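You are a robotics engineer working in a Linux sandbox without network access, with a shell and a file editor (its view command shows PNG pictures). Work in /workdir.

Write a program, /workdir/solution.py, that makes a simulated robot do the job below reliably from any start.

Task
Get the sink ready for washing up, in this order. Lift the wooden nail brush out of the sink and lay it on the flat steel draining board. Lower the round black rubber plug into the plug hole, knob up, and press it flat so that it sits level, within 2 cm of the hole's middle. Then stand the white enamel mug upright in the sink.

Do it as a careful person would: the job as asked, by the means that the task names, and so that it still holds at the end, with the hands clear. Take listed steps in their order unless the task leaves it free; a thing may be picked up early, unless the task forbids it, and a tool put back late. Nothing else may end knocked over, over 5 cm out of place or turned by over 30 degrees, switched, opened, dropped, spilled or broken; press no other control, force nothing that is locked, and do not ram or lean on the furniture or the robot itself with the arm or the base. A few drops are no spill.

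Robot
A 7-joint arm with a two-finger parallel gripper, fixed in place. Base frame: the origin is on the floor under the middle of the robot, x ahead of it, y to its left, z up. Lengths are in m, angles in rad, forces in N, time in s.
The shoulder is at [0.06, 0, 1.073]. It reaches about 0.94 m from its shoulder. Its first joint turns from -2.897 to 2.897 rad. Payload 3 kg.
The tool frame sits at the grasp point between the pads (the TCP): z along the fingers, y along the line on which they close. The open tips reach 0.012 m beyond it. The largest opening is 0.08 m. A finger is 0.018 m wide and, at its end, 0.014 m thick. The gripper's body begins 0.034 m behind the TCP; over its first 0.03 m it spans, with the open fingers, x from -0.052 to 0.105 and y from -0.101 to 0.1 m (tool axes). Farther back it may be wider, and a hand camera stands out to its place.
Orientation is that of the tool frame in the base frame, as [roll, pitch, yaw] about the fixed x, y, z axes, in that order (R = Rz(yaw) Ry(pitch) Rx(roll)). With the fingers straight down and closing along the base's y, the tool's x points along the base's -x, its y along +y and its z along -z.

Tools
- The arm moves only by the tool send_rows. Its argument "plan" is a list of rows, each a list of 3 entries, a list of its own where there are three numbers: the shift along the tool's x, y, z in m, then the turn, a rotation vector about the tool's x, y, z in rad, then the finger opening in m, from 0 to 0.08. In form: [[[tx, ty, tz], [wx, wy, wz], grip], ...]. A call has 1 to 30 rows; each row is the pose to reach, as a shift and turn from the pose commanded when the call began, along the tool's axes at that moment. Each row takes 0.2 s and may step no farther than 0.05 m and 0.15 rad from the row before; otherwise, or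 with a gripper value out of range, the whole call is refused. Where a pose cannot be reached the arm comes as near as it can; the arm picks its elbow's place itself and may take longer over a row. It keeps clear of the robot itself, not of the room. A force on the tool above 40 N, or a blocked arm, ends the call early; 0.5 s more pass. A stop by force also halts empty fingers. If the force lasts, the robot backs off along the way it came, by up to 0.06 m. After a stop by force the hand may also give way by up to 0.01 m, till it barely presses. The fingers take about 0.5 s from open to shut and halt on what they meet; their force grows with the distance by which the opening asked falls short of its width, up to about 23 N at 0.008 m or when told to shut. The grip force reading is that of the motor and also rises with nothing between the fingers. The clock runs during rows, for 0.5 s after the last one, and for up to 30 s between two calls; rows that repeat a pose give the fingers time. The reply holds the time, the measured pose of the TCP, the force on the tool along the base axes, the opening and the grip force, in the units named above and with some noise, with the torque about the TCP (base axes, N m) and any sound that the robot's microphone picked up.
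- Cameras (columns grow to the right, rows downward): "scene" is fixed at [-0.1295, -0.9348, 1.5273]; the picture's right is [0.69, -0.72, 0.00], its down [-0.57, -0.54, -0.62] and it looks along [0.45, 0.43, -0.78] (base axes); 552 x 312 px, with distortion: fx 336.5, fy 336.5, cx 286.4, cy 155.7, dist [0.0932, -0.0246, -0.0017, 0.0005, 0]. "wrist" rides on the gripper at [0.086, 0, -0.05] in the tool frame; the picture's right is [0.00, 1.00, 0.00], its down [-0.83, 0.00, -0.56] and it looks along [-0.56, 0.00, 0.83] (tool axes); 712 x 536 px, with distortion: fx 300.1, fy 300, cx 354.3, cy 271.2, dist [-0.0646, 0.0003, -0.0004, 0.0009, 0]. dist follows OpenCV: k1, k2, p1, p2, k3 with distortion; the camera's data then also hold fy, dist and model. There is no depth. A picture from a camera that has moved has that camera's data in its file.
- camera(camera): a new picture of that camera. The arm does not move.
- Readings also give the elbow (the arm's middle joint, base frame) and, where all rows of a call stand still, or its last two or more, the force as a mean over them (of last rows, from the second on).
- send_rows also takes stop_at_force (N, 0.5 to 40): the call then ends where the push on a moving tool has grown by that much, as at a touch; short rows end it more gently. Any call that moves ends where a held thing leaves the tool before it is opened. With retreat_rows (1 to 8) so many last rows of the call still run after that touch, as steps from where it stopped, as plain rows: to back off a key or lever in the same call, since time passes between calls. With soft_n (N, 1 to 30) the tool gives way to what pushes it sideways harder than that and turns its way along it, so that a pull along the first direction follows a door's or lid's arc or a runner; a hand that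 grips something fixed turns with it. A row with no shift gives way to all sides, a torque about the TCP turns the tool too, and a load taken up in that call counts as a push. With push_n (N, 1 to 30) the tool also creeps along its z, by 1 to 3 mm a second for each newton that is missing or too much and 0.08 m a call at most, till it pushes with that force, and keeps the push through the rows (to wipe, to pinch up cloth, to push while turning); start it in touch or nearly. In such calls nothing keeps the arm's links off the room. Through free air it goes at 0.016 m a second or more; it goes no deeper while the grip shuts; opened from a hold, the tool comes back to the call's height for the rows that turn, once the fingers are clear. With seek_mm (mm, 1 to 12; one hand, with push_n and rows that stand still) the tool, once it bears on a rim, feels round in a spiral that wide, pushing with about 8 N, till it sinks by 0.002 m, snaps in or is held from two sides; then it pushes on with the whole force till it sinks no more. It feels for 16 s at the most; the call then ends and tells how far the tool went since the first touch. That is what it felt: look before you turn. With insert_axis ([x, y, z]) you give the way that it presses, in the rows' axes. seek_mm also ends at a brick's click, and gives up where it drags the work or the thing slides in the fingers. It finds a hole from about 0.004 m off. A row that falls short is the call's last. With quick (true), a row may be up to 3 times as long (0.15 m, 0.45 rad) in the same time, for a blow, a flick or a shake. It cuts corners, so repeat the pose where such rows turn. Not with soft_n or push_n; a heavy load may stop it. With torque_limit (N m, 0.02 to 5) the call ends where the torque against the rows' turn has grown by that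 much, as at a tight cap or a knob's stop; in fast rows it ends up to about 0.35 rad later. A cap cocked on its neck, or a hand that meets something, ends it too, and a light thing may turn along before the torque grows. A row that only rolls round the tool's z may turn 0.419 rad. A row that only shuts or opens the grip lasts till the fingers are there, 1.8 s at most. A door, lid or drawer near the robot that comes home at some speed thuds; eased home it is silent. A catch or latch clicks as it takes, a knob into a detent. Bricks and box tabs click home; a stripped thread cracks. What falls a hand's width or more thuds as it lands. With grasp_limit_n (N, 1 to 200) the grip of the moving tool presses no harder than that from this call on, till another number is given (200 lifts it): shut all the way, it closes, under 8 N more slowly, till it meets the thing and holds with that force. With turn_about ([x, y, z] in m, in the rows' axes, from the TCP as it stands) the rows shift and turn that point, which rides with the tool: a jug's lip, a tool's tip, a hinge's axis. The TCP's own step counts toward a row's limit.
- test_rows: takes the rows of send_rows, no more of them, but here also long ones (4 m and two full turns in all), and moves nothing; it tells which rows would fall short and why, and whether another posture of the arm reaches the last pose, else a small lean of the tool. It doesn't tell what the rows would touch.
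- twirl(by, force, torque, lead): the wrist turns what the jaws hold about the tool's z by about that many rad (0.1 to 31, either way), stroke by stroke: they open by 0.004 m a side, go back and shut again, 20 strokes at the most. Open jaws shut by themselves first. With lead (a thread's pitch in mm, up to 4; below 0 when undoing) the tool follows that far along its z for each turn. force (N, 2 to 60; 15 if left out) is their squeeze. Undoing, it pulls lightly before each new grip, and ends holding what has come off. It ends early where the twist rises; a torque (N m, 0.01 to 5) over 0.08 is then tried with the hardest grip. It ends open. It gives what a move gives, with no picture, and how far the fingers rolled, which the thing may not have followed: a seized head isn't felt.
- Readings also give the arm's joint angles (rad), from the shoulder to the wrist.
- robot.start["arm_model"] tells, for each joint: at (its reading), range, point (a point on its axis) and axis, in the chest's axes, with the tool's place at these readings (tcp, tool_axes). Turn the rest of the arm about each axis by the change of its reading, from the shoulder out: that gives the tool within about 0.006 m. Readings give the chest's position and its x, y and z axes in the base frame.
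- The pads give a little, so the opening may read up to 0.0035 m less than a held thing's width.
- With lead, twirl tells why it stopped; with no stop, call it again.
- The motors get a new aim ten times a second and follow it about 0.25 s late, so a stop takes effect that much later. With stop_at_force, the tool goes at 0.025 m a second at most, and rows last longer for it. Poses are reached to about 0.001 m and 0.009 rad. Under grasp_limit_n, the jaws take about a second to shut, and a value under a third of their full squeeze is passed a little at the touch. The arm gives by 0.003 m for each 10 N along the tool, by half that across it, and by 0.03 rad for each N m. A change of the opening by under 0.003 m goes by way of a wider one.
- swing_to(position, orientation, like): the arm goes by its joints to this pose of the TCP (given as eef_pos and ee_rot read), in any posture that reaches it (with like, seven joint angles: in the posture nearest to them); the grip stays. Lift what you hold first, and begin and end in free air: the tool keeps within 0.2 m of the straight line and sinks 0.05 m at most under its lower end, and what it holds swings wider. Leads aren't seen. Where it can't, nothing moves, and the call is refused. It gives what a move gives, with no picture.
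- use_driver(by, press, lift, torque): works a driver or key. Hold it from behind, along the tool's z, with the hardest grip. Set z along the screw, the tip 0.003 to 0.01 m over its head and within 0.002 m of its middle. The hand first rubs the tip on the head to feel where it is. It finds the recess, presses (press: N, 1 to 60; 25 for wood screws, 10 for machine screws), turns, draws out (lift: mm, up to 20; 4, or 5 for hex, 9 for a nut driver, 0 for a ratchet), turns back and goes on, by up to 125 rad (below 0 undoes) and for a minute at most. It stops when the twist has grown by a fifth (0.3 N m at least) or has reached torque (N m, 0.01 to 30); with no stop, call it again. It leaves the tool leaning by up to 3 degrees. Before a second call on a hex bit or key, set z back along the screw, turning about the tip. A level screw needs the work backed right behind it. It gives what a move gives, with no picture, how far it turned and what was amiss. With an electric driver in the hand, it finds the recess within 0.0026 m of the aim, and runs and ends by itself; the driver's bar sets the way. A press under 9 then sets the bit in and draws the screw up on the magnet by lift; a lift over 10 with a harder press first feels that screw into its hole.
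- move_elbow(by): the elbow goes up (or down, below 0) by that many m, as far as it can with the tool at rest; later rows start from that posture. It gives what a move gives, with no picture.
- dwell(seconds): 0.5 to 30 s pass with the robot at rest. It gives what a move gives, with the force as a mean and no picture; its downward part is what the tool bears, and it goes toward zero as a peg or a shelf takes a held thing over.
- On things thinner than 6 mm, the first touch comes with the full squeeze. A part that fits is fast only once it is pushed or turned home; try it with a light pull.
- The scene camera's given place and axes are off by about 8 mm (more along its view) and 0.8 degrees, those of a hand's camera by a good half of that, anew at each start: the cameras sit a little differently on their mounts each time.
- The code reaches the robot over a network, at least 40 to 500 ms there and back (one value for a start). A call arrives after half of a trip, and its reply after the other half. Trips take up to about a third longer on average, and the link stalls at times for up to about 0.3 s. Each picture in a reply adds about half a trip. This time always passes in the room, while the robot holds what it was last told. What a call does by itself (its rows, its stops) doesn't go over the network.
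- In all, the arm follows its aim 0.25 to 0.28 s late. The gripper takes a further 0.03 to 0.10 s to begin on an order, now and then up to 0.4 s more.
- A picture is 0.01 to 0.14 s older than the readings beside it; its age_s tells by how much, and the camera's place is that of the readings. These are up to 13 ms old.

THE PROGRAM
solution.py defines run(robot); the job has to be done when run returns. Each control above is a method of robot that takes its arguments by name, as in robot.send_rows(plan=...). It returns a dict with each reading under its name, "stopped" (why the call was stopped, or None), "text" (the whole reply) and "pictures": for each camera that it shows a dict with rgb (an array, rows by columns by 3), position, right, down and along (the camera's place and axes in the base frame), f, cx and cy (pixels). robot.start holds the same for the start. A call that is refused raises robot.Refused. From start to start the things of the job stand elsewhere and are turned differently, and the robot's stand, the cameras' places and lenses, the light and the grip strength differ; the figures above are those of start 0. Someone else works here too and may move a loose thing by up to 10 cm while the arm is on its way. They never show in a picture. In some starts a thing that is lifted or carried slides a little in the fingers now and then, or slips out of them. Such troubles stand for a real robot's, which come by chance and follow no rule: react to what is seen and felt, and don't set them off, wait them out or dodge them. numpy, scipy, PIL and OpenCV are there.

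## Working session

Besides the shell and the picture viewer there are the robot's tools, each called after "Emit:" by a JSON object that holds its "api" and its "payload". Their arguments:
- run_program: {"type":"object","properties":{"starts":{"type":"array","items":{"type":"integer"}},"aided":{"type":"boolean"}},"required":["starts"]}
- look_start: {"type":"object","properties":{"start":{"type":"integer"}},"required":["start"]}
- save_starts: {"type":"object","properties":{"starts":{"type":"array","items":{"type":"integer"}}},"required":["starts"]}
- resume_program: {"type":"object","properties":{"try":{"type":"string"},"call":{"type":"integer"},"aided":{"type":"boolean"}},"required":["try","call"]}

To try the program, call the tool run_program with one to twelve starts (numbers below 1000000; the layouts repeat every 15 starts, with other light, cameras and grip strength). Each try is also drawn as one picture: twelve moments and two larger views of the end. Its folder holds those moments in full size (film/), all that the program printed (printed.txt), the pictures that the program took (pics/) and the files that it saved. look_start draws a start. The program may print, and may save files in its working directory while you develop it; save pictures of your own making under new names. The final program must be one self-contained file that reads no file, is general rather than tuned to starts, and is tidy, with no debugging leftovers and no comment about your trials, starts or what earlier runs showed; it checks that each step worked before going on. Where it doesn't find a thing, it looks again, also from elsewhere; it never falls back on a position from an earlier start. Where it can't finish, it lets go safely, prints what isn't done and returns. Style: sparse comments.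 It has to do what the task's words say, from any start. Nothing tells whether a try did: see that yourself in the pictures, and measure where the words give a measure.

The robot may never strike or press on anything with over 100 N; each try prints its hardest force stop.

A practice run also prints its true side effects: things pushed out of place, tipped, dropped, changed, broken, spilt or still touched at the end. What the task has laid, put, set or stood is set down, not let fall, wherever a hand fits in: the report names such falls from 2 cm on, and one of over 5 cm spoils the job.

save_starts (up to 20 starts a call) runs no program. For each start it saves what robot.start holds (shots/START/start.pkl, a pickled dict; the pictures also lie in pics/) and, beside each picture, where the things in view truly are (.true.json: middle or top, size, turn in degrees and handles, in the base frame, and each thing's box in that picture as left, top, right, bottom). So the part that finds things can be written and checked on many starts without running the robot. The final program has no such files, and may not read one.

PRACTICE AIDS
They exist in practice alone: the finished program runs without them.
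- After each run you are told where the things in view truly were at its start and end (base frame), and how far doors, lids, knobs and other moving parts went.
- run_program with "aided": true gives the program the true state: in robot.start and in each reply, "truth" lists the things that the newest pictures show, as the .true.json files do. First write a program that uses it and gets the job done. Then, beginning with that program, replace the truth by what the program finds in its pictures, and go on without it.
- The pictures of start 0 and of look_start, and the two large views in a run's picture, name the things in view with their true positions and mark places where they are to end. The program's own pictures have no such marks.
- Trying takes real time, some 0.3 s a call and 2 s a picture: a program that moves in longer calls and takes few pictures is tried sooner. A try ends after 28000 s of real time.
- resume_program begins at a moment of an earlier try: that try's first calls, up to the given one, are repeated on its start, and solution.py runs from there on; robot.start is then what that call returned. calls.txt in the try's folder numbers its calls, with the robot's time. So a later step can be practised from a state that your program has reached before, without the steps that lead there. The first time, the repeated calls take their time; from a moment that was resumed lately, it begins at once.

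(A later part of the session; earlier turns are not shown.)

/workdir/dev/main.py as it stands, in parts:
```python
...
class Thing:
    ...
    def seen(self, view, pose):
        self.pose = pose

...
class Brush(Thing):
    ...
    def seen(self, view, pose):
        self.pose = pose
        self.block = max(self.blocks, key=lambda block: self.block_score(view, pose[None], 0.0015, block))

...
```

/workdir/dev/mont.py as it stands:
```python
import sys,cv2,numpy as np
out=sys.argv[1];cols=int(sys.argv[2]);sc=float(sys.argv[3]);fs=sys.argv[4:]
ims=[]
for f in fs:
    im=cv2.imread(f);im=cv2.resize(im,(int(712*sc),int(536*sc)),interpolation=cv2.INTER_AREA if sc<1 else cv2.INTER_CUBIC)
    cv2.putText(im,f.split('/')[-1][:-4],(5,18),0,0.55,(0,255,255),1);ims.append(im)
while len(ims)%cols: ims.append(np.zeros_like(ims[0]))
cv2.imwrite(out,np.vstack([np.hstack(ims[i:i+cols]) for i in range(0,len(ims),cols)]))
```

Emit:
{"api": "run_program", "payload": {"starts": [100,101,102,103,104,105,106,107,108,109,110,111]}}

```text
start 100: the program ran to its end; ended at 173 s after 80 calls; force stops 0; side effects: none; picture: runs/020_start100/film.png
truly, at the start (base frame, m): nail brush middle [0.732, 0.146, 0.657], turned -90.0 degrees; draining board top [0.675, -0.355, 0.794], turned -90.0 degrees; sink plug middle [0.643, -0.263, 0.808], turned -90.0 degrees; plug hole top [0.72, 0.146, 0.632], turned -90.0 degrees; enamel mug middle [0.613, -0.466, 0.834], turned 103.0 degrees; sink top [0.732, 0.146, 0.64], turned -90.0 degrees; sink drawer middle [0.62, -0.371, 0.68], slid to 0.0 (shut 0.0, open 0.33)
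truly, at the end (base frame, m): nail brush middle [0.74, -0.341, 0.811], turned -135.0 degrees; draining board top [0.675, -0.355, 0.794], turned -90.0 degrees; sink plug middle [0.72, 0.145, 0.646], turned -92.0 degrees; plug hole top [0.72, 0.146, 0.632], turned -90.0 degrees; enamel mug middle [0.653, 0.015, 0.68], turned 129.0 degrees; sink top [0.732, 0.146, 0.64], turned -90.0 degrees; sink drawer middle [0.62, -0.371, 0.68], slid to 0.0 (shut 0.0, open 0.33); hand gel pump middle [0.964, -0.379, 1.019], slid to -0.0 (shut 0.0, open 0.012); dish soap cap middle [0.971, -0.313, 0.964], turned -102.0 degrees; foam soap pump middle [0.975, -0.457, 0.947], slid to -0.0 (shut 0.0, open 0.014); hand gel bottle middle [0.969, -0.38, 0.896], turned -90.0 degrees; dish soap bottle middle [0.971, -0.313, 0.876], turned -102.0 degrees
truly, parts that move: sink drawer slides from 0 (shut) to 330 (open) mm: 0 at the start, 0 to 0 on the way, 0 at the end; tap spout turns from 0 (shut) to 40 (open) degrees: 0 at the start, 0 to 0 on the way, 0 at the end; tap lever turns from 0 (shut) to 80 (open) degrees: -0 at the start, -0 to -0 on the way, -0 at the end; hand gel pump slides from 0 (shut) to 12 (open) mm: -0 at the start, -0 to -0 on the way, -0 at the end; foam soap pump slides from 0 (shut) to 14 (open) mm: -0 at the start, -0 to -0 on the way, -0 at the end
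The sink is ready.

start 101: the program ran to its end; ended at 168 s after 79 calls; force stops 0; side effects: none; picture: runs/020_start101/film.png
truly, at the start (base frame, m): nail brush middle [0.55, -0.344, 0.657], turned -135.0 degrees; draining board top [0.156, -0.658, 0.794], turned -135.0 degrees; sink plug middle [0.112, -0.673, 0.808], turned 134.0 degrees; plug hole top [0.542, -0.335, 0.632], turned -135.0 degrees; enamel mug middle [0.255, -0.611, 0.834], turned 26.0 degrees; sink top [0.55, -0.344, 0.64], turned -135.0 degrees; tap spout middle [0.567, -0.497, 0.961], turned to 0.0 degrees (shut 0.0, open 40.0); tap lever middle [0.543, -0.628, 0.928], turned to -0.0 degrees (shut 0.0, open 80.0)
truly, at the end (base frame, m): nail brush middle [0.114, -0.515, 0.811], turned -134.0 degrees; draining board top [0.156, -0.658, 0.794], turned -135.0 degrees; sink plug middle [0.542, -0.335, 0.646], turned 120.0 degrees; plug hole top [0.542, -0.335, 0.632], turned -135.0 degrees; enamel mug middle [0.412, -0.398, 0.68], turned 100.0 degrees; sink top [0.55, -0.344, 0.64], turned -135.0 degrees; hand gel pump middle [0.343, -0.879, 1.019], slid to -0.0 (shut 0.0, open 0.012); dish soap cap middle [0.395, -0.837, 0.964], turned -147.0 degrees; foam soap pump middle [0.296, -0.942, 0.947], slid to -0.0 (shut 0.0, open 0.014); hand gel bottle middle [0.346, -0.883, 0.896], turned -135.0 degrees; dish soap bottle middle [0.395, -0.837, 0.876], turned -147.0 degrees; foam soap bottle middle [0.296, -0.943, 0.854], turned -135.0 degrees
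truly, parts that move: tap spout turns from 0 (shut) to 40 (open) degrees: 0 at the start, 0 to 0 on the way, 0 at the end; tap lever turns from 0 (shut) to 80 (open) degrees: -0 at the start, -0 to -0 on the way, -0 at the end; hand gel pump slides from 0 (shut) to 12 (open) mm: -0 at the start, -0 to -0 on the way, -0 at the end; foam soap pump slides from 0 (shut) to 14 (open) mm: -0 at the start, -0 to -0 on the way, -0 at the end
The sink is ready.

start 102: the program ran to its end; ended at 195 s after 82 calls; force stops 0; side effects: none; picture: runs/020_start102/film.png
truly, at the start (base frame, m): nail brush middle [0.55, -0.414, 0.657], turned -135.0 degrees; draining board top [0.156, -0.728, 0.794], turned -135.0 degrees; sink plug middle [0.141, -0.629, 0.808], turned -135.0 degrees; plug hole top [0.542, -0.406, 0.632], turned -135.0 degrees; enamel mug middle [0.173, -0.764, 0.834], turned 87.0 degrees; sink top [0.55, -0.414, 0.64], turned -135.0 degrees
truly, at the end (base frame, m): nail brush middle [0.013, -0.733, 0.811], turned 135.0 degrees; draining board top [0.156, -0.728, 0.794], turned -135.0 degrees; sink plug middle [0.541, -0.406, 0.646], turned -135.0 degrees; plug hole top [0.542, -0.406, 0.632], turned -135.0 degrees; enamel mug middle [0.384, -0.461, 0.68], turned 89.0 degrees; sink top [0.55, -0.414, 0.64], turned -135.0 degrees; hand gel pump middle [0.343, -0.949, 1.019], slid to -0.0 (shut 0.0, open 0.012); dish soap cap middle [0.395, -0.908, 0.964], turned -147.0 degrees; foam soap pump middle [0.296, -1.012, 0.947], slid to -0.0 (shut 0.0, open 0.014); hand gel bottle middle [0.346, -0.954, 0.896], turned -135.0 degrees; dish soap bottle middle [0.395, -0.908, 0.876], turned -147.0 degrees
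truly, parts that move: tap spout turns from 0 (shut) to 40 (open) degrees: 0 at the start, 0 to 0 on the way, 0 at the end; tap lever turns from 0 (shut) to 80 (open) degrees: -0 at the start, -0 to -0 on the way, -0 at the end; hand gel pump slides from 0 (shut) to 12 (open) mm: -0 at the start, -0 to -0 on the way, -0 at the end; foam soap pump slides from 0 (shut) to 14 (open) mm: -0 at the start, -0 to -0 on the way, -0 at the end
The sink is ready.

start 103: the program ran to its end; ended at 193 s after 81 calls; force stops 0; side effects: none; picture: runs/020_start103/film.png
truly, at the start (base frame, m): nail brush middle [0.379, 0.585, 0.657], turned -45.0 degrees; draining board top [0.693, 0.191, 0.794], turned -45.0 degrees; sink plug middle [0.594, 0.177, 0.808], turned -45.0 degrees; plug hole top [0.371, 0.577, 0.632], turned -45.0 degrees; enamel mug middle [0.83, 0.209, 0.834], turned 86.0 degrees; sink top [0.379, 0.585, 0.64], turned -45.0 degrees
truly, at the end (base frame, m): nail brush middle [0.657, 0.318, 0.811], turned -135.0 degrees; draining board top [0.693, 0.191, 0.794], turned -45.0 degrees; sink plug middle [0.37, 0.577, 0.646], turned -45.0 degrees; plug hole top [0.371, 0.577, 0.632], turned -45.0 degrees; enamel mug middle [0.457, 0.449, 0.68], turned -170.0 degrees; sink top [0.379, 0.585, 0.64], turned -45.0 degrees; hand gel pump middle [0.914, 0.378, 1.019], slid to -0.0 (shut 0.0, open 0.012); dish soap cap middle [0.873, 0.43, 0.964], turned -57.0 degrees; foam soap pump middle [0.977, 0.331, 0.947], slid to -0.0 (shut 0.0, open 0.014); hand gel bottle middle [0.918, 0.381, 0.896], turned -45.0 degrees; dish soap bottle middle [0.873, 0.43, 0.876], turned -57.0 degrees
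truly, parts that move: tap spout turns from 0 (shut) to 40 (open) degrees: 0 at the start, 0 to 0 on the way, 0 at the end; tap lever turns from 0 (shut) to 80 (open) degrees: -0 at the start, -0 to -0 on the way, -0 at the end; hand gel pump slides from 0 (shut) to 12 (open) mm: -0 at the start, -0 to -0 on the way, -0 at the end; foam soap pump slides from 0 (shut) to 14 (open) mm: -0 at the start, -0 to -0 on the way, -0 at the end
The sink is ready.

start 104: the program ran to its end; ended at 200 s after 106 calls; force stops 0; side effects: none; picture: runs/020_start104/film.png
truly, at the start (base frame, m): nail brush middle [0.682, 0.096, 0.657], turned -90.0 degrees; draining board top [0.625, -0.405, 0.794], turned -90.0 degrees; sink plug middle [0.511, -0.311, 0.808], turned 90.0 degrees; plug hole top [0.67, 0.096, 0.632], turned -90.0 degrees; enamel mug middle [0.628, -0.272, 0.834], turned 56.0 degrees; sink top [0.682, 0.096, 0.64], turned -90.0 degrees; tap spout middle [0.802, 0.0, 0.961], turned to 0.0 degrees (shut 0.0, open 40.0); sink drawer middle [0.57, -0.421, 0.68], slid to 0.0 (shut 0.0, open 0.33); tap lever middle [0.878, -0.111, 0.928], turned to -0.0 degrees (shut 0.0, open 80.0)
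truly, at the end (base frame, m): nail brush middle [0.71, -0.41, 0.811], turned 180.0 degrees; draining board top [0.625, -0.405, 0.794], turned -90.0 degrees; sink plug middle [0.67, 0.096, 0.646], turned 88.0 degrees; plug hole top [0.67, 0.096, 0.632], turned -90.0 degrees; enamel mug middle [0.665, -0.074, 0.68], turned 39.0 degrees; sink top [0.682, 0.096, 0.64], turned -90.0 degrees; sink drawer middle [0.57, -0.421, 0.68], slid to 0.0 (shut 0.0, open 0.33); hand gel pump middle [0.914, -0.429, 1.019], slid to -0.0 (shut 0.0, open 0.012); dish soap cap middle [0.921, -0.363, 0.964], turned -102.0 degrees; foam soap pump middle [0.925, -0.506, 0.947], slid to -0.0 (shut 0.0, open 0.014); hand gel bottle middle [0.919, -0.43, 0.896], turned -90.0 degrees; dish soap bottle middle [0.921, -0.363, 0.876], turned -102.0 degrees
truly, parts that move: tap spout turns from 0 (shut) to 40 (open) degrees: 0 at the start, 0 to 0 on the way, 0 at the end; sink drawer slides from 0 (shut) to 330 (open) mm: 0 at the start, 0 to 0 on the way, 0 at the end; tap lever turns from 0 (shut) to 80 (open) degrees: -0 at the start, -0 to -0 on the way, -0 at the end; hand gel pump slides from 0 (shut) to 12 (open) mm: -0 at the start, -0 to -0 on the way, -0 at the end; foam soap pump slides from 0 (shut) to 14 (open) mm: -0 at the start, -0 to -0 on the way, -0 at the end; stickered sink door turns from 0 (shut) to 88 (open) degrees: 0 at the start, 0 to 0 on the way, 0 at the end; centre sink door turns from 0 (shut) to 100 (open) degrees: 0 at the start, 0 to 0 on the way, 0 at the end
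Trying again: the brush slipped out of the fingers.
The sink is ready.

start 105: the program ran to its end; ended at 194 s after 91 calls; force stops 0; side effects: none; picture: runs/020_start105/film.png
truly, at the start (base frame, m): nail brush middle [0.586, -0.379, 0.657], turned -135.0 degrees; draining board top [0.191, -0.693, 0.794], turned -135.0 degrees; sink plug middle [0.177, -0.594, 0.808], turned -135.0 degrees; plug hole top [0.577, -0.37, 0.632], turned -135.0 degrees; enamel mug middle [0.091, -0.709, 0.834], turned -62.0 degrees; sink top [0.586, -0.379, 0.64], turned -135.0 degrees; sink drawer middle [0.141, -0.665, 0.68], slid to 0.0 (shut 0.0, open 0.33)
truly, at the end (base frame, m): nail brush middle [0.306, -0.677, 0.811], turned 135.0 degrees; draining board top [0.191, -0.693, 0.794], turned -135.0 degrees; sink plug middle [0.578, -0.37, 0.646], turned 179.0 degrees; plug hole top [0.577, -0.37, 0.632], turned -135.0 degrees; enamel mug middle [0.465, -0.475, 0.68], turned -18.0 degrees; sink top [0.586, -0.379, 0.64], turned -135.0 degrees; sink drawer middle [0.141, -0.665, 0.68], slid to 0.0 (shut 0.0, open 0.33); hand gel pump middle [0.379, -0.914, 1.019], slid to -0.0 (shut 0.0, open 0.012); dish soap cap middle [0.43, -0.873, 0.964], turned -147.0 degrees; foam soap pump middle [0.332, -0.977, 0.947], slid to -0.0 (shut 0.0, open 0.014); hand gel bottle middle [0.382, -0.918, 0.896], turned -135.0 degrees; dish soap bottle middle [0.43, -0.872, 0.876], turned -147.0 degrees
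truly, parts that move: sink drawer slides from 0 (shut) to 330 (open) mm: 0 at the start, 0 to 0 on the way, 0 at the end; tap spout turns from 0 (shut) to 40 (open) degrees: 0 at the start, 0 to 0 on the way, 0 at the end; tap lever turns from 0 (shut) to 80 (open) degrees: -0 at the start, -0 to -0 on the way, -0 at the end; hand gel pump slides from 0 (shut) to 12 (open) mm: -0 at the start, -0 to -0 on the way, -0 at the end; foam soap pump slides from 0 (shut) to 14 (open) mm: -0 at the start, -0 to -0 on the way, -0 at the end; centre sink door turns from 0 (shut) to 100 (open) degrees: 0 at the start, 0 to 0 on the way, 0 at the end; stickered sink door turns from 0 (shut) to 88 (open) degrees: 0 at the start, 0 to 0 on the way, 0 at the end
The sink is ready.

start 106: the program ran to its end; ended at 180 s after 79 calls; force stops 0; side effects: none; picture: runs/020_start106/film.png
truly, at the start (base frame, m): nail brush middle [0.55, -0.344, 0.657], turned -135.0 degrees; draining board top [0.156, -0.658, 0.794], turned -135.0 degrees; sink plug middle [0.142, -0.559, 0.808], turned -135.0 degrees; plug hole top [0.542, -0.335, 0.632], turned -135.0 degrees; enamel mug middle [0.258, -0.671, 0.834], turned 62.0 degrees; sink top [0.55, -0.344, 0.64], turned -135.0 degrees; sink drawer middle [0.105, -0.63, 0.68], slid to 0.0 (shut 0.0, open 0.33)
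truly, at the end (base frame, m): nail brush middle [0.084, -0.678, 0.811], turned 135.0 degrees; draining board top [0.156, -0.658, 0.794], turned -135.0 degrees; sink plug middle [0.541, -0.335, 0.646], turned -135.0 degrees; plug hole top [0.542, -0.335, 0.632], turned -135.0 degrees; enamel mug middle [0.4, -0.381, 0.68], turned 90.0 degrees; sink top [0.55, -0.344, 0.64], turned -135.0 degrees; hand gel pump middle [0.343, -0.879, 1.019], slid to -0.0 (shut 0.0, open 0.012); dish soap cap middle [0.395, -0.837, 0.964], turned -147.0 degrees; foam soap pump middle [0.296, -0.941, 0.947], slid to -0.0 (shut 0.0, open 0.014); hand gel bottle middle [0.346, -0.883, 0.896], turned -135.0 degrees; dish soap bottle middle [0.395, -0.837, 0.876], turned -147.0 degrees
truly, parts that move: sink drawer slides from 0 (shut) to 330 (open) mm: 0 at the start, 0 to 0 on the way, 0 at the end; tap spout turns from 0 (shut) to 40 (open) degrees: 0 at the start, 0 to 0 on the way, 0 at the end; tap lever turns from 0 (shut) to 80 (open) degrees: -0 at the start, -0 to -0 on the way, -0 at the end; hand gel pump slides from 0 (shut) to 12 (open) mm: -0 at the start, -0 to -0 on the way, -0 at the end; foam soap pump slides from 0 (shut) to 14 (open) mm: -0 at the start, -0 to -0 on the way, -0 at the end
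The sink is ready.

start 107: the program ran to its end; ended at 209 s after 98 calls; force stops 0; side effects: none; picture: runs/020_start107/film.png
truly, at the start (base frame, m): nail brush middle [0.379, 0.515, 0.657], turned -45.0 degrees; draining board top [0.693, 0.12, 0.794], turned -45.0 degrees; sink plug middle [0.665, 0.106, 0.808], turned 136.0 degrees; plug hole top [0.37, 0.506, 0.632], turned -45.0 degrees; enamel mug middle [0.821, 0.083, 0.834], turned 63.0 degrees; sink top [0.379, 0.515, 0.64], turned -45.0 degrees; sink drawer middle [0.665, 0.07, 0.68], slid to 0.0 (shut 0.0, open 0.33); hand gel pump middle [0.914, 0.308, 1.019], slid to -0.0 (shut 0.0, open 0.012)
truly, at the end (base frame, m): nail brush middle [0.66, 0.25, 0.812], turned -135.0 degrees; draining board top [0.693, 0.12, 0.794], turned -45.0 degrees; sink plug middle [0.37, 0.507, 0.646], turned 136.0 degrees; plug hole top [0.37, 0.506, 0.632], turned -45.0 degrees; enamel mug middle [0.483, 0.382, 0.68], turned 97.0 degrees; sink top [0.379, 0.515, 0.64], turned -45.0 degrees; sink drawer middle [0.665, 0.07, 0.68], slid to 0.0 (shut 0.0, open 0.33); hand gel pump middle [0.914, 0.308, 1.019], slid to -0.0 (shut 0.0, open 0.012); dish soap cap middle [0.872, 0.36, 0.964], turned -57.0 degrees; foam soap pump middle [0.977, 0.261, 0.947], slid to -0.0 (shut 0.0, open 0.014); hand gel bottle middle [0.918, 0.311, 0.896], turned -45.0 degrees; dish soap bottle middle [0.872, 0.36, 0.876], turned -57.0 degrees
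truly, parts that move: sink drawer slides from 0 (shut) to 330 (open) mm: 0 at the start, 0 to 0 on the way, 0 at the end; hand gel pump slides from 0 (shut) to 12 (open) mm: -0 at the start, -0 to -0 on the way, -0 at the end; tap spout turns from 0 (shut) to 40 (open) degrees: 0 at the start, 0 to 0 on the way, 0 at the end; tap lever turns from 0 (shut) to 80 (open) degrees: -0 at the start, -0 to -0 on the way, -0 at the end; foam soap pump slides from 0 (shut) to 14 (open) mm: -0 at the start, -0 to -0 on the way, -0 at the end; centre sink door turns from 0 (shut) to 100 (open) degrees: 0 at the start, 0 to 0 on the way, 0 at the end; stickered sink door turns from 0 (shut) to 88 (open) degrees: 0 at the start, 0 to 0 on the way, 0 at the end
Trying again: the brush slipped out of the fingers.
The sink is ready.

start 108: the program ran to its end; ended at 250 s after 128 calls; force stops 0; side effects: none; picture: runs/020_start108/film.png
truly, at the start (base frame, m): nail brush middle [0.414, 0.55, 0.657], turned -45.0 degrees; draining board top [0.728, 0.156, 0.794], turned -45.0 degrees; sink plug middle [0.595, 0.152, 0.808], turned 135.0 degrees; plug hole top [0.406, 0.542, 0.632], turned -45.0 degrees; enamel mug middle [0.7, 0.219, 0.834], turned -108.0 degrees; sink top [0.414, 0.55, 0.64], turned -45.0 degrees
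truly, at the end (base frame, m): nail brush middle [0.822, 0.129, 0.812], turned -134.0 degrees; draining board top [0.728, 0.156, 0.794], turned -45.0 degrees; sink plug middle [0.406, 0.541, 0.646], turned 136.0 degrees; plug hole top [0.406, 0.542, 0.632], turned -45.0 degrees; enamel mug middle [0.475, 0.404, 0.68], turned -109.0 degrees; sink top [0.414, 0.55, 0.64], turned -45.0 degrees; sink drawer middle [0.701, 0.105, 0.68], slid to 0.0 (shut 0.0, open 0.33); hand gel pump middle [0.949, 0.343, 1.019], slid to -0.0 (shut 0.0, open 0.012); dish soap cap middle [0.908, 0.395, 0.964], turned -57.0 degrees; foam soap pump middle [1.012, 0.296, 0.947], slid to -0.0 (shut 0.0, open 0.014); hand gel bottle middle [0.953, 0.347, 0.896], turned -45.0 degrees; dish soap bottle middle [0.908, 0.395, 0.876], turned -57.0 degrees
truly, parts that move: tap spout turns from 0 (shut) to 40 (open) degrees: 0 at the start, 0 to 0 on the way, 0 at the end; tap lever turns from 0 (shut) to 80 (open) degrees: -0 at the start, -0 to -0 on the way, -0 at the end; sink drawer slides from 0 (shut) to 330 (open) mm: 0 at the start, 0 to 0 on the way, 0 at the end; hand gel pump slides from 0 (shut) to 12 (open) mm: -0 at the start, -0 to -0 on the way, -0 at the end; foam soap pump slides from 0 (shut) to 14 (open) mm: -0 at the start, -0 to -0 on the way, -0 at the end
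Trying again: the brush slipped out of the fingers.
The sink is ready.

start 109: the program ran to its end; ended at 197 s after 85 calls; force stops 0; side effects: none; picture: runs/020_start109/film.png
truly, at the start (base frame, m): nail brush middle [0.238, 0.656, 0.657], turned -45.0 degrees; draining board top [0.552, 0.262, 0.794], turned -45.0 degrees; sink plug middle [0.453, 0.247, 0.808], turned -45.0 degrees; plug hole top [0.229, 0.648, 0.632], turned -45.0 degrees; enamel mug middle [0.729, 0.297, 0.834], turned -136.0 degrees; sink top [0.238, 0.656, 0.64], turned -45.0 degrees; sink drawer middle [0.524, 0.211, 0.68], slid to 0.0 (shut 0.0, open 0.33)
truly, at the end (base frame, m): nail brush middle [0.514, 0.388, 0.811], turned -135.0 degrees; draining board top [0.552, 0.262, 0.794], turned -45.0 degrees; sink plug middle [0.23, 0.647, 0.646], turned -45.0 degrees; plug hole top [0.229, 0.648, 0.632], turned -45.0 degrees; enamel mug middle [0.317, 0.51, 0.68], turned -137.0 degrees; sink top [0.238, 0.656, 0.64], turned -45.0 degrees; sink drawer middle [0.524, 0.211, 0.68], slid to 0.0 (shut 0.0, open 0.33); hand gel pump middle [0.773, 0.449, 1.019], slid to -0.0 (shut 0.0, open 0.012); dish soap cap middle [0.731, 0.501, 0.964], turned -57.0 degrees; foam soap pump middle [0.835, 0.402, 0.947], slid to -0.0 (shut 0.0, open 0.014); hand gel bottle middle [0.777, 0.452, 0.896], turned -45.0 degrees; dish soap bottle middle [0.731, 0.501, 0.876], turned -57.0 degrees
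truly, parts that move: sink drawer slides from 0 (shut) to 330 (open) mm: 0 at the start, 0 to 0 on the way, 0 at the end; tap spout turns from 0 (shut) to 40 (open) degrees: 0 at the start, 0 to 0 on the way, 0 at the end; tap lever turns from 0 (shut) to 80 (open) degrees: -0 at the start, -0 to -0 on the way, -0 at the end; hand gel pump slides from 0 (shut) to 12 (open) mm: -0 at the start, -0 to -0 on the way, -0 at the end; foam soap pump slides from 0 (shut) to 14 (open) mm: -0 at the start, -0 to -0 on the way, -0 at the end; centre sink door turns from 0 (shut) to 100 (open) degrees: 0 at the start, 0 to 0 on the way, 0 at the end; stickered sink door turns from 0 (shut) to 88 (open) degrees: 0 at the start, 0 to 0 on the way, 0 at the end
The sink is ready.

start 110: the program ran to its end; ended at 108 s after 40 calls; force stops 0; side effects: none; picture: runs/020_start110/film.png
truly, at the start (base frame, m): nail brush middle [0.732, 0.096, 0.657], turned -90.0 degrees; draining board top [0.675, -0.405, 0.794], turned -90.0 degrees; sink plug middle [0.595, -0.345, 0.808], turned -90.0 degrees; plug hole top [0.72, 0.096, 0.632], turned -90.0 degrees; enamel mug middle [0.709, -0.452, 0.834], turned -86.0 degrees; sink top [0.732, 0.096, 0.64], turned -90.0 degrees; tap spout middle [0.852, 0.0, 0.961], turned to 0.0 degrees (shut 0.0, open 40.0)
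truly, at the end (base frame, m): nail brush middle [0.732, 0.096, 0.657], turned -90.0 degrees; draining board top [0.675, -0.405, 0.794], turned -90.0 degrees; sink plug middle [0.595, -0.345, 0.808], turned -90.0 degrees; plug hole top [0.72, 0.096, 0.632], turned -90.0 degrees; enamel mug middle [0.709, -0.452, 0.834], turned -86.0 degrees; sink top [0.732, 0.096, 0.64], turned -90.0 degrees; sink drawer middle [0.62, -0.421, 0.68], slid to 0.0 (shut 0.0, open 0.33); hand gel pump middle [0.964, -0.429, 1.019], slid to -0.0 (shut 0.0, open 0.012); dish soap cap middle [0.971, -0.363, 0.964], turned -102.0 degrees; foam soap pump middle [0.975, -0.506, 0.947], slid to -0.0 (shut 0.0, open 0.014); hand gel bottle middle [0.969, -0.43, 0.896], turned -90.0 degrees; dish soap bottle middle [0.971, -0.363, 0.876], turned -102.0 degrees
truly, parts that move: tap spout turns from 0 (shut) to 40 (open) degrees: 0 at the start, 0 to 0 on the way, 0 at the end; tap lever turns from 0 (shut) to 80 (open) degrees: -0 at the start, -0 to -0 on the way, -0 at the end; sink drawer slides from 0 (shut) to 330 (open) mm: 0 at the start, 0 to 0 on the way, 0 at the end; hand gel pump slides from 0 (shut) to 12 (open) mm: -0 at the start, -0 to -0 on the way, -0 at the end; foam soap pump slides from 0 (shut) to 14 (open) mm: -0 at the start, -0 to -0 on the way, -0 at the end
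Giving up: the brush is nowhere to be seen.
Not done: the brush is not laid on the draining board; the plug is not pressed into the plug hole; the mug is not standing in the sink.

start 111: the program ran to its end; ended at 250 s after 128 calls; force stops 0; side effects: none; picture: runs/020_start111/film.png
truly, at the start (base frame, m): nail brush middle [0.379, 0.585, 0.657], turned -45.0 degrees; draining board top [0.693, 0.191, 0.794], turned -45.0 degrees; sink plug middle [0.594, 0.177, 0.808], turned -45.0 degrees; plug hole top [0.371, 0.577, 0.632], turned -45.0 degrees; enamel mug middle [0.693, 0.229, 0.834], turned 39.0 degrees; sink top [0.379, 0.585, 0.64], turned -45.0 degrees; tap spout middle [0.532, 0.603, 0.961], turned to 0.0 degrees (shut 0.0, open 40.0)
truly, at the end (base frame, m): nail brush middle [0.685, 0.062, 0.811], turned -135.0 degrees; draining board top [0.693, 0.191, 0.794], turned -45.0 degrees; sink plug middle [0.37, 0.577, 0.646], turned -58.0 degrees; plug hole top [0.371, 0.577, 0.632], turned -45.0 degrees; enamel mug middle [0.485, 0.457, 0.68], turned 26.0 degrees; sink top [0.379, 0.585, 0.64], turned -45.0 degrees; hand gel pump middle [0.914, 0.378, 1.019], slid to -0.0 (shut 0.0, open 0.012); dish soap cap middle [0.873, 0.43, 0.964], turned -57.0 degrees; foam soap pump middle [0.977, 0.331, 0.947], slid to -0.0 (shut 0.0, open 0.014); hand gel bottle middle [0.918, 0.381, 0.896], turned -45.0 degrees; dish soap bottle middle [0.873, 0.43, 0.876], turned -57.0 degrees
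truly, parts that move: tap spout turns from 0 (shut) to 40 (open) degrees: 0 at the start, 0 to 0 on the way, 0 at the end; tap lever turns from 0 (shut) to 80 (open) degrees: -0 at the start, -0 to -0 on the way, -0 at the end; hand gel pump slides from 0 (shut) to 12 (open) mm: -0 at the start, -0 to -0 on the way, -0 at the end; foam soap pump slides from 0 (shut) to 14 (open) mm: -0 at the start, -0 to -0 on the way, -0 at the end
The sink is ready.
```

```bash
cd /workdir && ls runs/020_start110/pics | head -50 && python dev/mont.py /tmp/m110.png 3 0.7 $(ls runs/020_start110/pics/*wrist.png | head -9)
```

```text
000_scene.json
000_scene.png
000_wrist.json
000_wrist.png
003_wrist.json
003_wrist.png
006_wrist.json
006_wrist.png
009_wrist.json
009_wrist.png
011_wrist.json
011_wrist.png
015_wrist.json
015_wrist.png
019_wrist.json
019_wrist.png
022_wrist.json
022_wrist.png
024_wrist.json
024_wrist.png
027_wrist.json
027_wrist.png
030_wrist.json
030_wrist.png
033_wrist.json
033_wrist.png
037_wrist.json
037_wrist.png
041_wrist.json
041_wrist.png
045_wrist.json
045_wrist.png
047_wrist.json
047_wrist.png
051_wrist.json
051_wrist.png
053_wrist.json
053_wrist.png
```

View /tmp/m110.png

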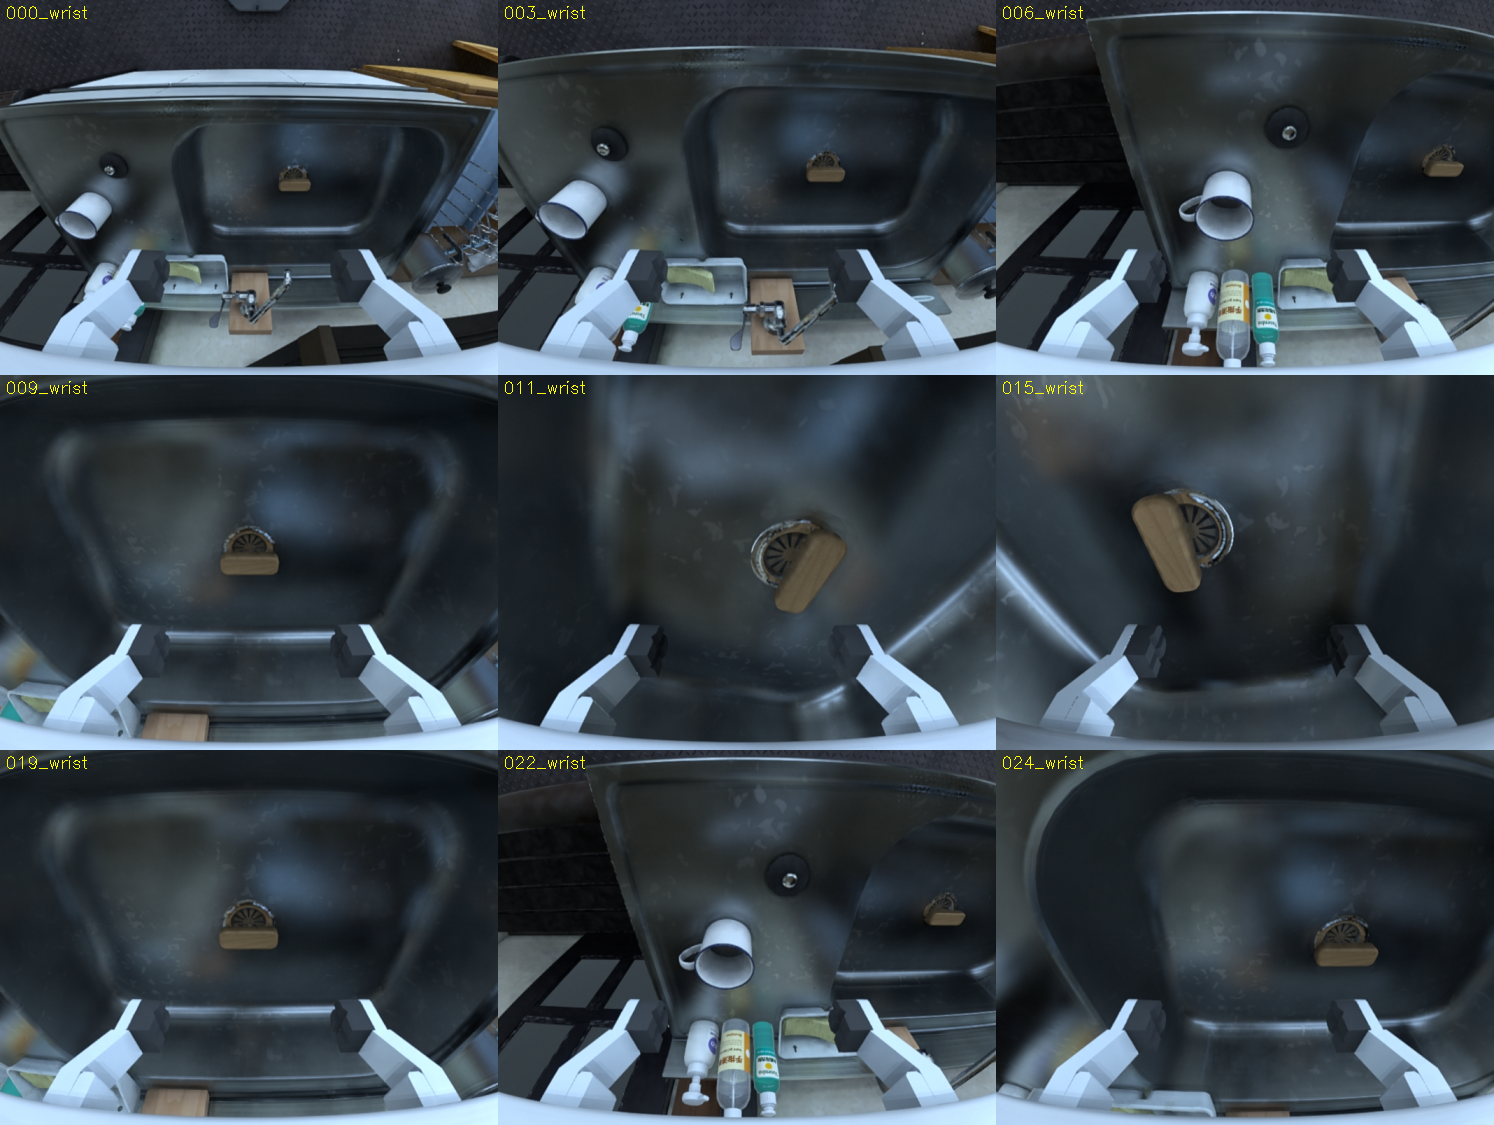

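```bash
cd /workdir && cat > dev/t17.py <<'E'
import glob,json,numpy as np,cv2,sys
from PIL import Image
sys.path.insert(0,'/workdir/dev')
rows=[];seen=set()
for run in sorted(glob.glob('runs/0*_start*')):
    n=run.split('start')[1]
    fs=sorted(glob.glob(run+'/pics/*_wrist.png'))
    if n in seen or len(fs)<5 or run<'runs/005': continue
    seen.add(n)
    im=np.asarray(Image.open(fs[3]).convert('RGB'),np.float32)
    h,w=im.shape[:2]
    c=im[int(.4*h):int(.6*h),int(.42*w):int(.58*w)]
    c=cv2.GaussianBlur(c,(0,0),1.5)
    red=np.log(c[...,0]+8)-np.log(c[...,2]+8)
    wood=np.median(c[red>np.percentile(red,93)],0)
    hsv=cv2.cvtColor((wood/255)[None,None].astype(np.float32),cv2.COLOR_RGB2HSV)[0,0]
    g=np.exp(np.median((np.log(im+4)-np.log(im+4).mean(2,keepdims=True)).reshape(-1,3),0))
    body=np.median(im[-8:,int(.35*w):int(.65*w)].reshape(-1,3),0)
    f=lambda x:cv2.cvtColor((x/255)[None,None].astype(np.float32),cv2.COLOR_RGB2HSV)[0,0]
    rows.append((n,*hsv,*f(wood/g)[:2],*f(wood/(body/body.mean()))[:2],np.log(g[2]/g[0]),np.log(body[2]/body[0]),body.max()))
rows.sort(key=lambda r:r[2])
for r in rows[:12]+rows[-8:]: print(r[0],np.round(r[1:],2))
a=np.array([r[1:] for r in rows]);print(len(a));np.set_printoptions(suppress=True,linewidth=200)
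print(a.min(0).round(2));print(a.mean(0).round(2));print(a.max(0).round(2));print(a.std(0).round(3))
E
python dev/t17.py
```

```text
22 [ 4.0750e+01  1.4000e-01  3.3000e-01  3.4210e+01  8.0000e-02  3.5585e+02
  3.0000e-02 -6.0000e-02 -1.2000e-01  1.8400e+02]
110 [ 40.12   0.3    0.34  28.83   0.48  31.34   0.48   0.31   0.31 245.  ]
85 [35.55  0.42  0.38 28.57  0.5  27.76  0.49  0.15  0.14 97.  ]
43 [ 3.273e+01  4.200e-01  5.900e-01  3.038e+01  4.500e-01  2.831e+01
  4.100e-01  6.000e-02 -1.000e-02  1.530e+02]
58 [ 3.442e+01  4.200e-01  6.700e-01  3.040e+01  4.600e-01  2.762e+01
  4.100e-01  7.000e-02 -1.000e-02  1.700e+02]
72 [ 2.789e+01  4.200e-01  6.700e-01  3.072e+01  4.500e-01  2.818e+01
  4.000e-01  4.000e-02 -5.000e-02  1.410e+02]
104 [3.704e+01 4.300e-01 4.000e-01 2.890e+01 4.900e-01 3.111e+01 4.800e-01
 1.200e-01 9.000e-02 2.060e+02]
1 [3.123e+01 4.300e-01 4.500e-01 2.905e+01 4.600e-01 3.105e+01 4.500e-01
 4.000e-02 3.000e-02 1.910e+02]
24 [ 3.055e+01  4.400e-01  6.200e-01  2.951e+01  4.500e-01  2.686e+01
  4.100e-01  2.000e-02 -5.000e-02  1.450e+02]
69 [3.427e+01 4.500e-01 5.700e-01 2.921e+01 5.000e-01 2.730e+01 5.000e-01
 9.000e-02 1.000e-01 1.520e+02]
26 [3.196e+01 4.500e-01 5.500e-01 2.971e+01 4.900e-01 3.112e+01 4.900e-01
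 7.000e-02 6.000e-02 1.860e+02]
46 [3.042e+01 4.500e-01 3.800e-01 2.879e+01 4.900e-01 3.072e+01 4.900e-01
 7.000e-02 7.000e-02 2.060e+02]
40 [ 2.929e+01  5.500e-01  3.800e-01  2.951e+01  5.100e-01  3.142e+01
  5.100e-01 -1.000e-01 -9.000e-02  2.100e+02]
73 [ 2.960e+01  5.600e-01  5.200e-01  2.905e+01  5.200e-01  3.053e+01
  5.200e-01 -8.000e-02 -8.000e-02  1.940e+02]
52 [ 3.068e+01  5.600e-01  4.100e-01  2.982e+01  5.100e-01  3.178e+01
  5.100e-01 -1.100e-01 -1.100e-01  1.940e+02]
21 [ 3.192e+01  5.700e-01  2.800e-01  3.012e+01  5.400e-01  3.198e+01
  5.400e-01 -7.000e-02 -6.000e-02  1.800e+02]
32 [ 29.37   0.57   0.42  29.26   0.51  27.5    0.48  -0.14  -0.2  110.  ]
84 [ 2.888e+01  5.700e-01  4.700e-01  2.938e+01  5.100e-01  2.691e+01
  5.300e-01 -1.300e-01 -1.000e-01  1.150e+02]
82 [ 26.59   0.57   0.47  29.42   0.49  28.2    0.5   -0.17  -0.16 106.  ]
49 [ 3.073e+01  5.800e-01  3.400e-01  3.040e+01  5.200e-01  2.830e+01
  5.500e-01 -1.300e-01 -6.000e-02  8.100e+01]
96
[26.59  0.14  0.28 28.38  0.08 25.08  0.03 -0.17 -0.36 81.  ]
[ 30.82   0.5    0.45  29.37   0.49  32.81   0.48  -0.02  -0.04 161.66]
[ 40.75   0.58   0.67  34.21   0.54 355.85   0.55   0.31   0.31 255.  ]
[ 2.252  0.056  0.089  0.636  0.045 33.206  0.058  0.066  0.084 51.493]
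```

```bash
cd /workdir && ls shots | wc -l && ls shots | sort -n | tr '\n' ' ' && cat dev/lib.py | head -50 && cat dev/t3.py | head -40 && cat dev/t8.py dev/t10.py dev/ov.py
```

```text
40
0 1 2 3 4 5 6 7 8 9 10 11 12 13 14 15 16 17 18 19 20 21 22 23 24 25 26 27 28 29 30 31 32 33 34 35 36 37 38 39 import pickle,json,numpy as np,cv2,glob,os
def truth(s):
    t={}
    for c in ('scene','wrist'):
        for x in json.load(open(f'/workdir/shots/{s}/pics/000_{c}.true.json'))['things']: t[x['name']]=x
    return t
def start(s): return pickle.load(open(f'/workdir/shots/{s}/start.pkl','rb'))
def sinkframe(t):
    S=t['sink'];a=np.radians(S['yaw'])
    R=np.array([[np.cos(a),-np.sin(a),0],[np.sin(a),np.cos(a),0],[0,0,1]])
    return R,np.array([S['top'][0],S['top'][1],0])
def proj(p,X):
    d=X-np.asarray(p['position'])
    z=d@np.asarray(p['along']);zz=np.maximum(z,1e-3)
    x=d@np.asarray(p['right'])/zz;y=d@np.asarray(p['down'])/zz
    k1,k2,p1,p2,k3=p['dist'];r2=x*x+y*y
    g=1+k1*r2+k2*r2*r2
    u=p['f']*(x*g+2*p1*x*y+p2*(r2+2*x*x))+p['cx'];v=p['fy']*(y*g+p1*(r2+2*y*y)+2*p2*x*y)+p['cy']
    bad=(z<0.01)|(r2>3.5)
    return np.stack([np.where(bad,-1e4,u),np.where(bad,-1e4,v)],-1)
def ray(p,uv):
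    K=np.array([[p['f'],0,p['cx']],[0,p['fy'],p['cy']],[0,0,1]])
    n=cv2.undistortPointsIter(np.array(uv,float).reshape(-1,1,2),K,np.array(p['dist'],float),None,None,(3,50,1e-9)).reshape(-1,2)
    d=n[:,:1]*np.asarray(p['right'])+n[:,1:]*np.asarray(p['down'])+np.asarray(p['along'])
    return d/np.linalg.norm(d,axis=1,keepdims=True)
def ortho(p,R,o,z,ur=(-0.45,0.8),vr=(-0.35,0.4),res=0.001):
    U,V=np.meshgrid(np.arange(ur[0],ur[1],res),np.arange(vr[1],vr[0],-res))
    X=np.stack([U,V,np.full_like(U,z)],-1)@R.T+o
    m=proj(p,X).astype(np.float32)
    im=cv2.remap(p['rgb'],m[...,0],m[...,1],cv2.INTER_CUBIC)
    h,w=p['rgb'].shape[:2]
    ok=(m[...,0]>0)&(m[...,0]<w-1)&(m[...,1]>0)&(m[...,1]<h-1)
    return im,ok
def tri(obs):
    A=np.zeros((3,3));b=np.zeros(3)
    for o,d in obs:
        M=np.eye(3)-np.outer(d,d);A+=M;b+=M@o
    x=np.linalg.solve(A,b)
    return x,[round(float(np.linalg.norm(np.cross(x-o,d))),4) for o,d in obs]
from scipy.spatial.transform import Rotation as Rot
from scipy.optimize import least_squares, minimize
from scipy import ndimage as ndi
def exactframe(t):
    R,o=sinkframe(t);r=-R.T@o
    r[0]=0.096+round((r[0]-0.096)/0.05)*0.05;r[1]=-0.632+round((r[1]+0.632)/0.05)*0.05
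    return R,-R@r
def tosink(p,R,o):
    q=dict(p);q['position']=R.T@(np.asarray(p['position'])-o)
    for k in('right','down','along'): q[k]=R.T@np.asarray(p[k])
    return q
import sys;sys.path.insert(0,'/workdir/dev')
from ov import *
from main import *
import lib
np.set_printoptions(suppress=True,linewidth=150)
def toolview(rep,cam='wrist'):
    R=Rotation.from_euler('xyz',rep['ee_rot']).as_matrix()
    return View(rep['pictures'][cam],R,np.array(rep['eef_pos']))
PAD=np.array([0.009,0.0095,-0.0065])
def find_pad(view,opening,side,PAD=PAD):
    corner=(PAD+(0,opening/2,0))*(1,side,1)
    along=np.linspace(0.002,0.014,8)[:,None]
    edges=corner+np.stack([along*(0,0,1),along*(-1,0,0)])
    out=np.array([(0,side,0),(0,0,-1)])[:,None]
    def score(shifts,width):
        return soft(view.step(view.grey,edges+(shifts@view.axes.T)[:,None,None],out*width),0.7).mean(-1).prod(-1)
    def score(shifts,width):
        c=soft(view.step(view.grey,edges+(shifts@view.axes.T)[:,None,None],out*width),0.7).mean(-1)
        return c.min(-1)+c.mean(-1)
    shifts=combinations(*[np.arange(-0.018,0.018,0.001)]*2,(0,))
    s=score(shifts,0.0015)
    shift,fit=climb(lambda s:score(s,0.0005),shifts[s.argmax()],(0.0005,0.0005,0))
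    other=s[np.linalg.norm(shifts-shift,axis=1)>0.005].max()
    return corner,view.project(corner+view.axes@shift),fit,s.max(),other

if __name__=='__main__':
    import glob
    data={};ims=[]
    for d in sorted(glob.glob('/workdir/runs/00[78]_*')):
        L=pickle.load(open(d+'/log.pkl','rb'));pads=[];holes=[]
        for i,(cam,r,st) in enumerate(L):
            if st is None: continue
            A=st['axes']@tool_axes(st['pose']);o=st['origin']+st['axes']@st['pose'][:3]
            v=View(r['pictures'][cam],A,o).mounted(L[-1][2]['mount'])
            for side in(-1,1):
                c,px,fit,s,oth=find_pad(v,st['opening'],side)
                pads.append((v,st['opening'],side,px,fit,s,oth))
                if i==2:
                    im=cv2.getRectSubPix(v.rgb[...,::-1].astype(np.uint8),(60,60),tuple(map(float,px)));im=cv2.resize(im,None,fx=2,fy=2,interpolation=cv2.INTER_CUBIC);cv2.circle(im,(60,60),1,(0,0,255),-1);ims.append(im)
            w,_,_=getview(L,i)
import sys,pickle,numpy as np,cv2,glob,os
sys.path.insert(0,'/workdir/dev')
import main as M, ov
rows=[]
cache='/tmp/brush_views.pkl'
if not os.path.exists(cache):
    out=[]
    for run in sorted(glob.glob('/workdir/runs/01[03]_*'))+['/workdir/runs/'+r for r in '009_start31 009_start36 008_start14 009_start27 009_start29 009_start33 008_start17 008_start24'.split()]:
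        log=pickle.load(open(run+'/log.pkl','rb')); seen=[]
        for i,(cam,rep,st) in enumerate(log):
            if cam!='wrist' or i<3: continue
            c,x=ov.tr(rep,st,'nail brush')
            if c is None or min(abs(c[2]-.657),abs(c[2]-.811))>.006: continue
            key=np.r_[st['pose'],c]
            if any(np.abs(key-k).max()<.01 for k in seen): continue
            seen.append(key); out.append((run[-11:],i,log[i]))
    pickle.dump(out,open(cache,'wb'))
data=pickle.load(open(cache,'rb'))
def evaluate(B,verbose=False):
    res={}
    for run,i,e in data:
        v,rep,st=ov.getview([e],0); c,x=ov.tr(rep,st,'nail brush')
        p=v.project(c+M.circle(6)*.04)
        if not np.isfinite(v.sample(v.grey,c+M.circle(6)*.04)).all() or M.unit(v.eye-c)[2]<.55: continue
        if c[2]<.7 and v.eye[0]>.35: continue
        b=B(M.BASIN); pose,sc=b.find(v,M.area_at(c))
        att={0:0,180:1}.get(int(round(x['tilt']/45)*45),2)
        if pose is None: res.setdefault(att,[]).append((99,0,0,np.linalg.norm(v.eye-c))); continue
        b.seen(v,pose); err=M.apart(pose,c)*1000
        res.setdefault(att,[]).append((err,sc,b.blocks.index(b.block)==att,np.linalg.norm(v.eye-c)))
        if verbose and (err>5 or sc<.5): print(run,i,x['tilt'],'err %.1f sc %.2f'%(err,sc),b.blocks.index(b.block),'d %.2f'%np.linalg.norm(v.eye-c))
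    for att,r in sorted(res.items()):
        r=np.array(r)
        for name,m in (('near',r[:,3]<.19),('far',r[:,3]>=.19)):
            if m.any(): print(att,name,m.sum(),'err med/p90/max',np.percentile(r[m,0],[50,90,100]).round(1),'score min/p10/med',np.percentile(r[m,1],[0,10,50]).round(2),'att ok',r[m,2].mean().round(2))
if __name__=='__main__':
    print(len(data)); evaluate(M.Brush,True)
from t8 import *
import time
n=0;fs=[]
for run,i,e in data[::2]:
    v,rep,st=ov.getview([e],0); c,x=ov.tr(rep,st,'nail brush')
    other=M.BOARD if c[2]<.7 else M.BASIN
    t=time.time(); pose,sc=M.Brush(other).find(v,other)
    fs.append(sc)
    if sc>.35: print(run,i,'FALSE %.2f'%sc,pose.round(3),c.round(2),'%.1f s'%(time.time()-t))
print(np.percentile(fs,[50,90,99,100]))
import sys,pickle,numpy as np,cv2
sys.path.insert(0,'/workdir/dev')
import main as M
def getview(run,i,mask=True):
    log=pickle.load(open(f'/workdir/runs/{run}/log.pkl','rb')) if isinstance(run,str) else run
    cam,rep,st=log[i]
    v=M.View(rep['pictures'][cam],st['axes'],st['origin']).mounted(st['mount'])
    if mask: v.without_hand(st['pose'],st['opening'])
    return v,rep,st
def tr(rep,st,name):
    for x in rep.get('truth',[]):
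        if x['name']==name:
            c=np.array(x['centre']) - (0.016*M.spokes(np.radians(x['yaw'])) if 'mug' in name else 0)
            return st['axes'].T@(c-st['origin']),x
    return None,None
```

Emit:
{"api": "save_starts", "payload": {"starts": [2000,2001,2002,2003,2004,2005,2006,2007,2008,2009,2010,2011,2012,2013,2014,2015,2016,2017,2018,2019]}}

```text
shots/2000: start.pkl, pics/000_scene.true.json, pics/000_wrist.true.json
shots/2001: start.pkl, pics/000_scene.true.json, pics/000_wrist.true.json
shots/2002: start.pkl, pics/000_scene.true.json, pics/000_wrist.true.json
shots/2003: start.pkl, pics/000_scene.true.json, pics/000_wrist.true.json
shots/2004: start.pkl, pics/000_scene.true.json, pics/000_wrist.true.json
shots/2005: start.pkl, pics/000_scene.true.json, pics/000_wrist.true.json
shots/2006: start.pkl, pics/000_scene.true.json, pics/000_wrist.true.json
shots/2007: start.pkl, pics/000_scene.true.json, pics/000_wrist.true.json
shots/2008: start.pkl, pics/000_scene.true.json, pics/000_wrist.true.json
shots/2009: start.pkl, pics/000_scene.true.json, pics/000_wrist.true.json
shots/2010: start.pkl, pics/000_scene.true.json, pics/000_wrist.true.json
shots/2011: start.pkl, pics/000_scene.true.json, pics/000_wrist.true.json
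shots/2012: start.pkl, pics/000_scene.true.json, pics/000_wrist.true.json
shots/2013: start.pkl, pics/000_scene.true.json, pics/000_wrist.true.json
shots/2014: start.pkl, pics/000_scene.true.json, pics/000_wrist.true.json
shots/2015: start.pkl, pics/000_scene.true.json, pics/000_wrist.true.json
shots/2016: start.pkl, pics/000_scene.true.json, pics/000_wrist.true.json
shots/2017: start.pkl, pics/000_scene.true.json, pics/000_wrist.true.json
shots/2018: start.pkl, pics/000_scene.true.json, pics/000_wrist.true.json
shots/2019: start.pkl, pics/000_scene.true.json, pics/000_wrist.true.json
```

Emit:
{"api": "save_starts", "payload": {"starts": [2020,2021,2022,2023,2024,2025,2026,2027,2028,2029,2030,2031,2032,2033,2034,2035,2036,2037,2038,2039]}}

```text
shots/2020: start.pkl, pics/000_scene.true.json, pics/000_wrist.true.json
shots/2021: start.pkl, pics/000_scene.true.json, pics/000_wrist.true.json
shots/2022: start.pkl, pics/000_scene.true.json, pics/000_wrist.true.json
shots/2023: start.pkl, pics/000_scene.true.json, pics/000_wrist.true.json
shots/2024: start.pkl, pics/000_scene.true.json, pics/000_wrist.true.json
shots/2025: start.pkl, pics/000_scene.true.json, pics/000_wrist.true.json
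shots/2026: start.pkl, pics/000_scene.true.json, pics/000_wrist.true.json
shots/2027: start.pkl, pics/000_scene.true.json, pics/000_wrist.true.json
shots/2028: start.pkl, pics/000_scene.true.json, pics/000_wrist.true.json
shots/2029: start.pkl, pics/000_scene.true.json, pics/000_wrist.true.json
shots/2030: start.pkl, pics/000_scene.true.json, pics/000_wrist.true.json
shots/2031: start.pkl, pics/000_scene.true.json, pics/000_wrist.true.json
shots/2032: start.pkl, pics/000_scene.true.json, pics/000_wrist.true.json
shots/2033: start.pkl, pics/000_scene.true.json, pics/000_wrist.true.json
shots/2034: start.pkl, pics/000_scene.true.json, pics/000_wrist.true.json
shots/2035: start.pkl, pics/000_scene.true.json, pics/000_wrist.true.json
shots/2036: start.pkl, pics/000_scene.true.json, pics/000_wrist.true.json
shots/2037: start.pkl, pics/000_scene.true.json, pics/000_wrist.true.json
shots/2038: start.pkl, pics/000_scene.true.json, pics/000_wrist.true.json
shots/2039: start.pkl, pics/000_scene.true.json, pics/000_wrist.true.json
```

Emit:
{"api": "save_starts", "payload": {"starts": [2040,2041,2042,2043,2044,2045,2046,2047,2048,2049,2050,2051,2052,2053,2054,2055,2056,2057,2058,2059]}}

```text
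shots/2040: start.pkl, pics/000_scene.true.json, pics/000_wrist.true.json
shots/2041: start.pkl, pics/000_scene.true.json, pics/000_wrist.true.json
shots/2042: start.pkl, pics/000_scene.true.json, pics/000_wrist.true.json
shots/2043: start.pkl, pics/000_scene.true.json, pics/000_wrist.true.json
shots/2044: start.pkl, pics/000_scene.true.json, pics/000_wrist.true.json
shots/2045: start.pkl, pics/000_scene.true.json, pics/000_wrist.true.json
shots/2046: start.pkl, pics/000_scene.true.json, pics/000_wrist.true.json
shots/2047: start.pkl, pics/000_scene.true.json, pics/000_wrist.true.json
shots/2048: start.pkl, pics/000_scene.true.json, pics/000_wrist.true.json
shots/2049: start.pkl, pics/000_scene.true.json, pics/000_wrist.true.json
shots/2050: start.pkl, pics/000_scene.true.json, pics/000_wrist.true.json
shots/2051: start.pkl, pics/000_scene.true.json, pics/000_wrist.true.json
shots/2052: start.pkl, pics/000_scene.true.json, pics/000_wrist.true.json
shots/2053: start.pkl, pics/000_scene.true.json, pics/000_wrist.true.json
shots/2054: start.pkl, pics/000_scene.true.json, pics/000_wrist.true.json
shots/2055: start.pkl, pics/000_scene.true.json, pics/000_wrist.true.json
shots/2056: start.pkl, pics/000_scene.true.json, pics/000_wrist.true.json
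shots/2057: start.pkl, pics/000_scene.true.json, pics/000_wrist.true.json
shots/2058: start.pkl, pics/000_scene.true.json, pics/000_wrist.true.json
shots/2059: start.pkl, pics/000_scene.true.json, pics/000_wrist.true.json
```

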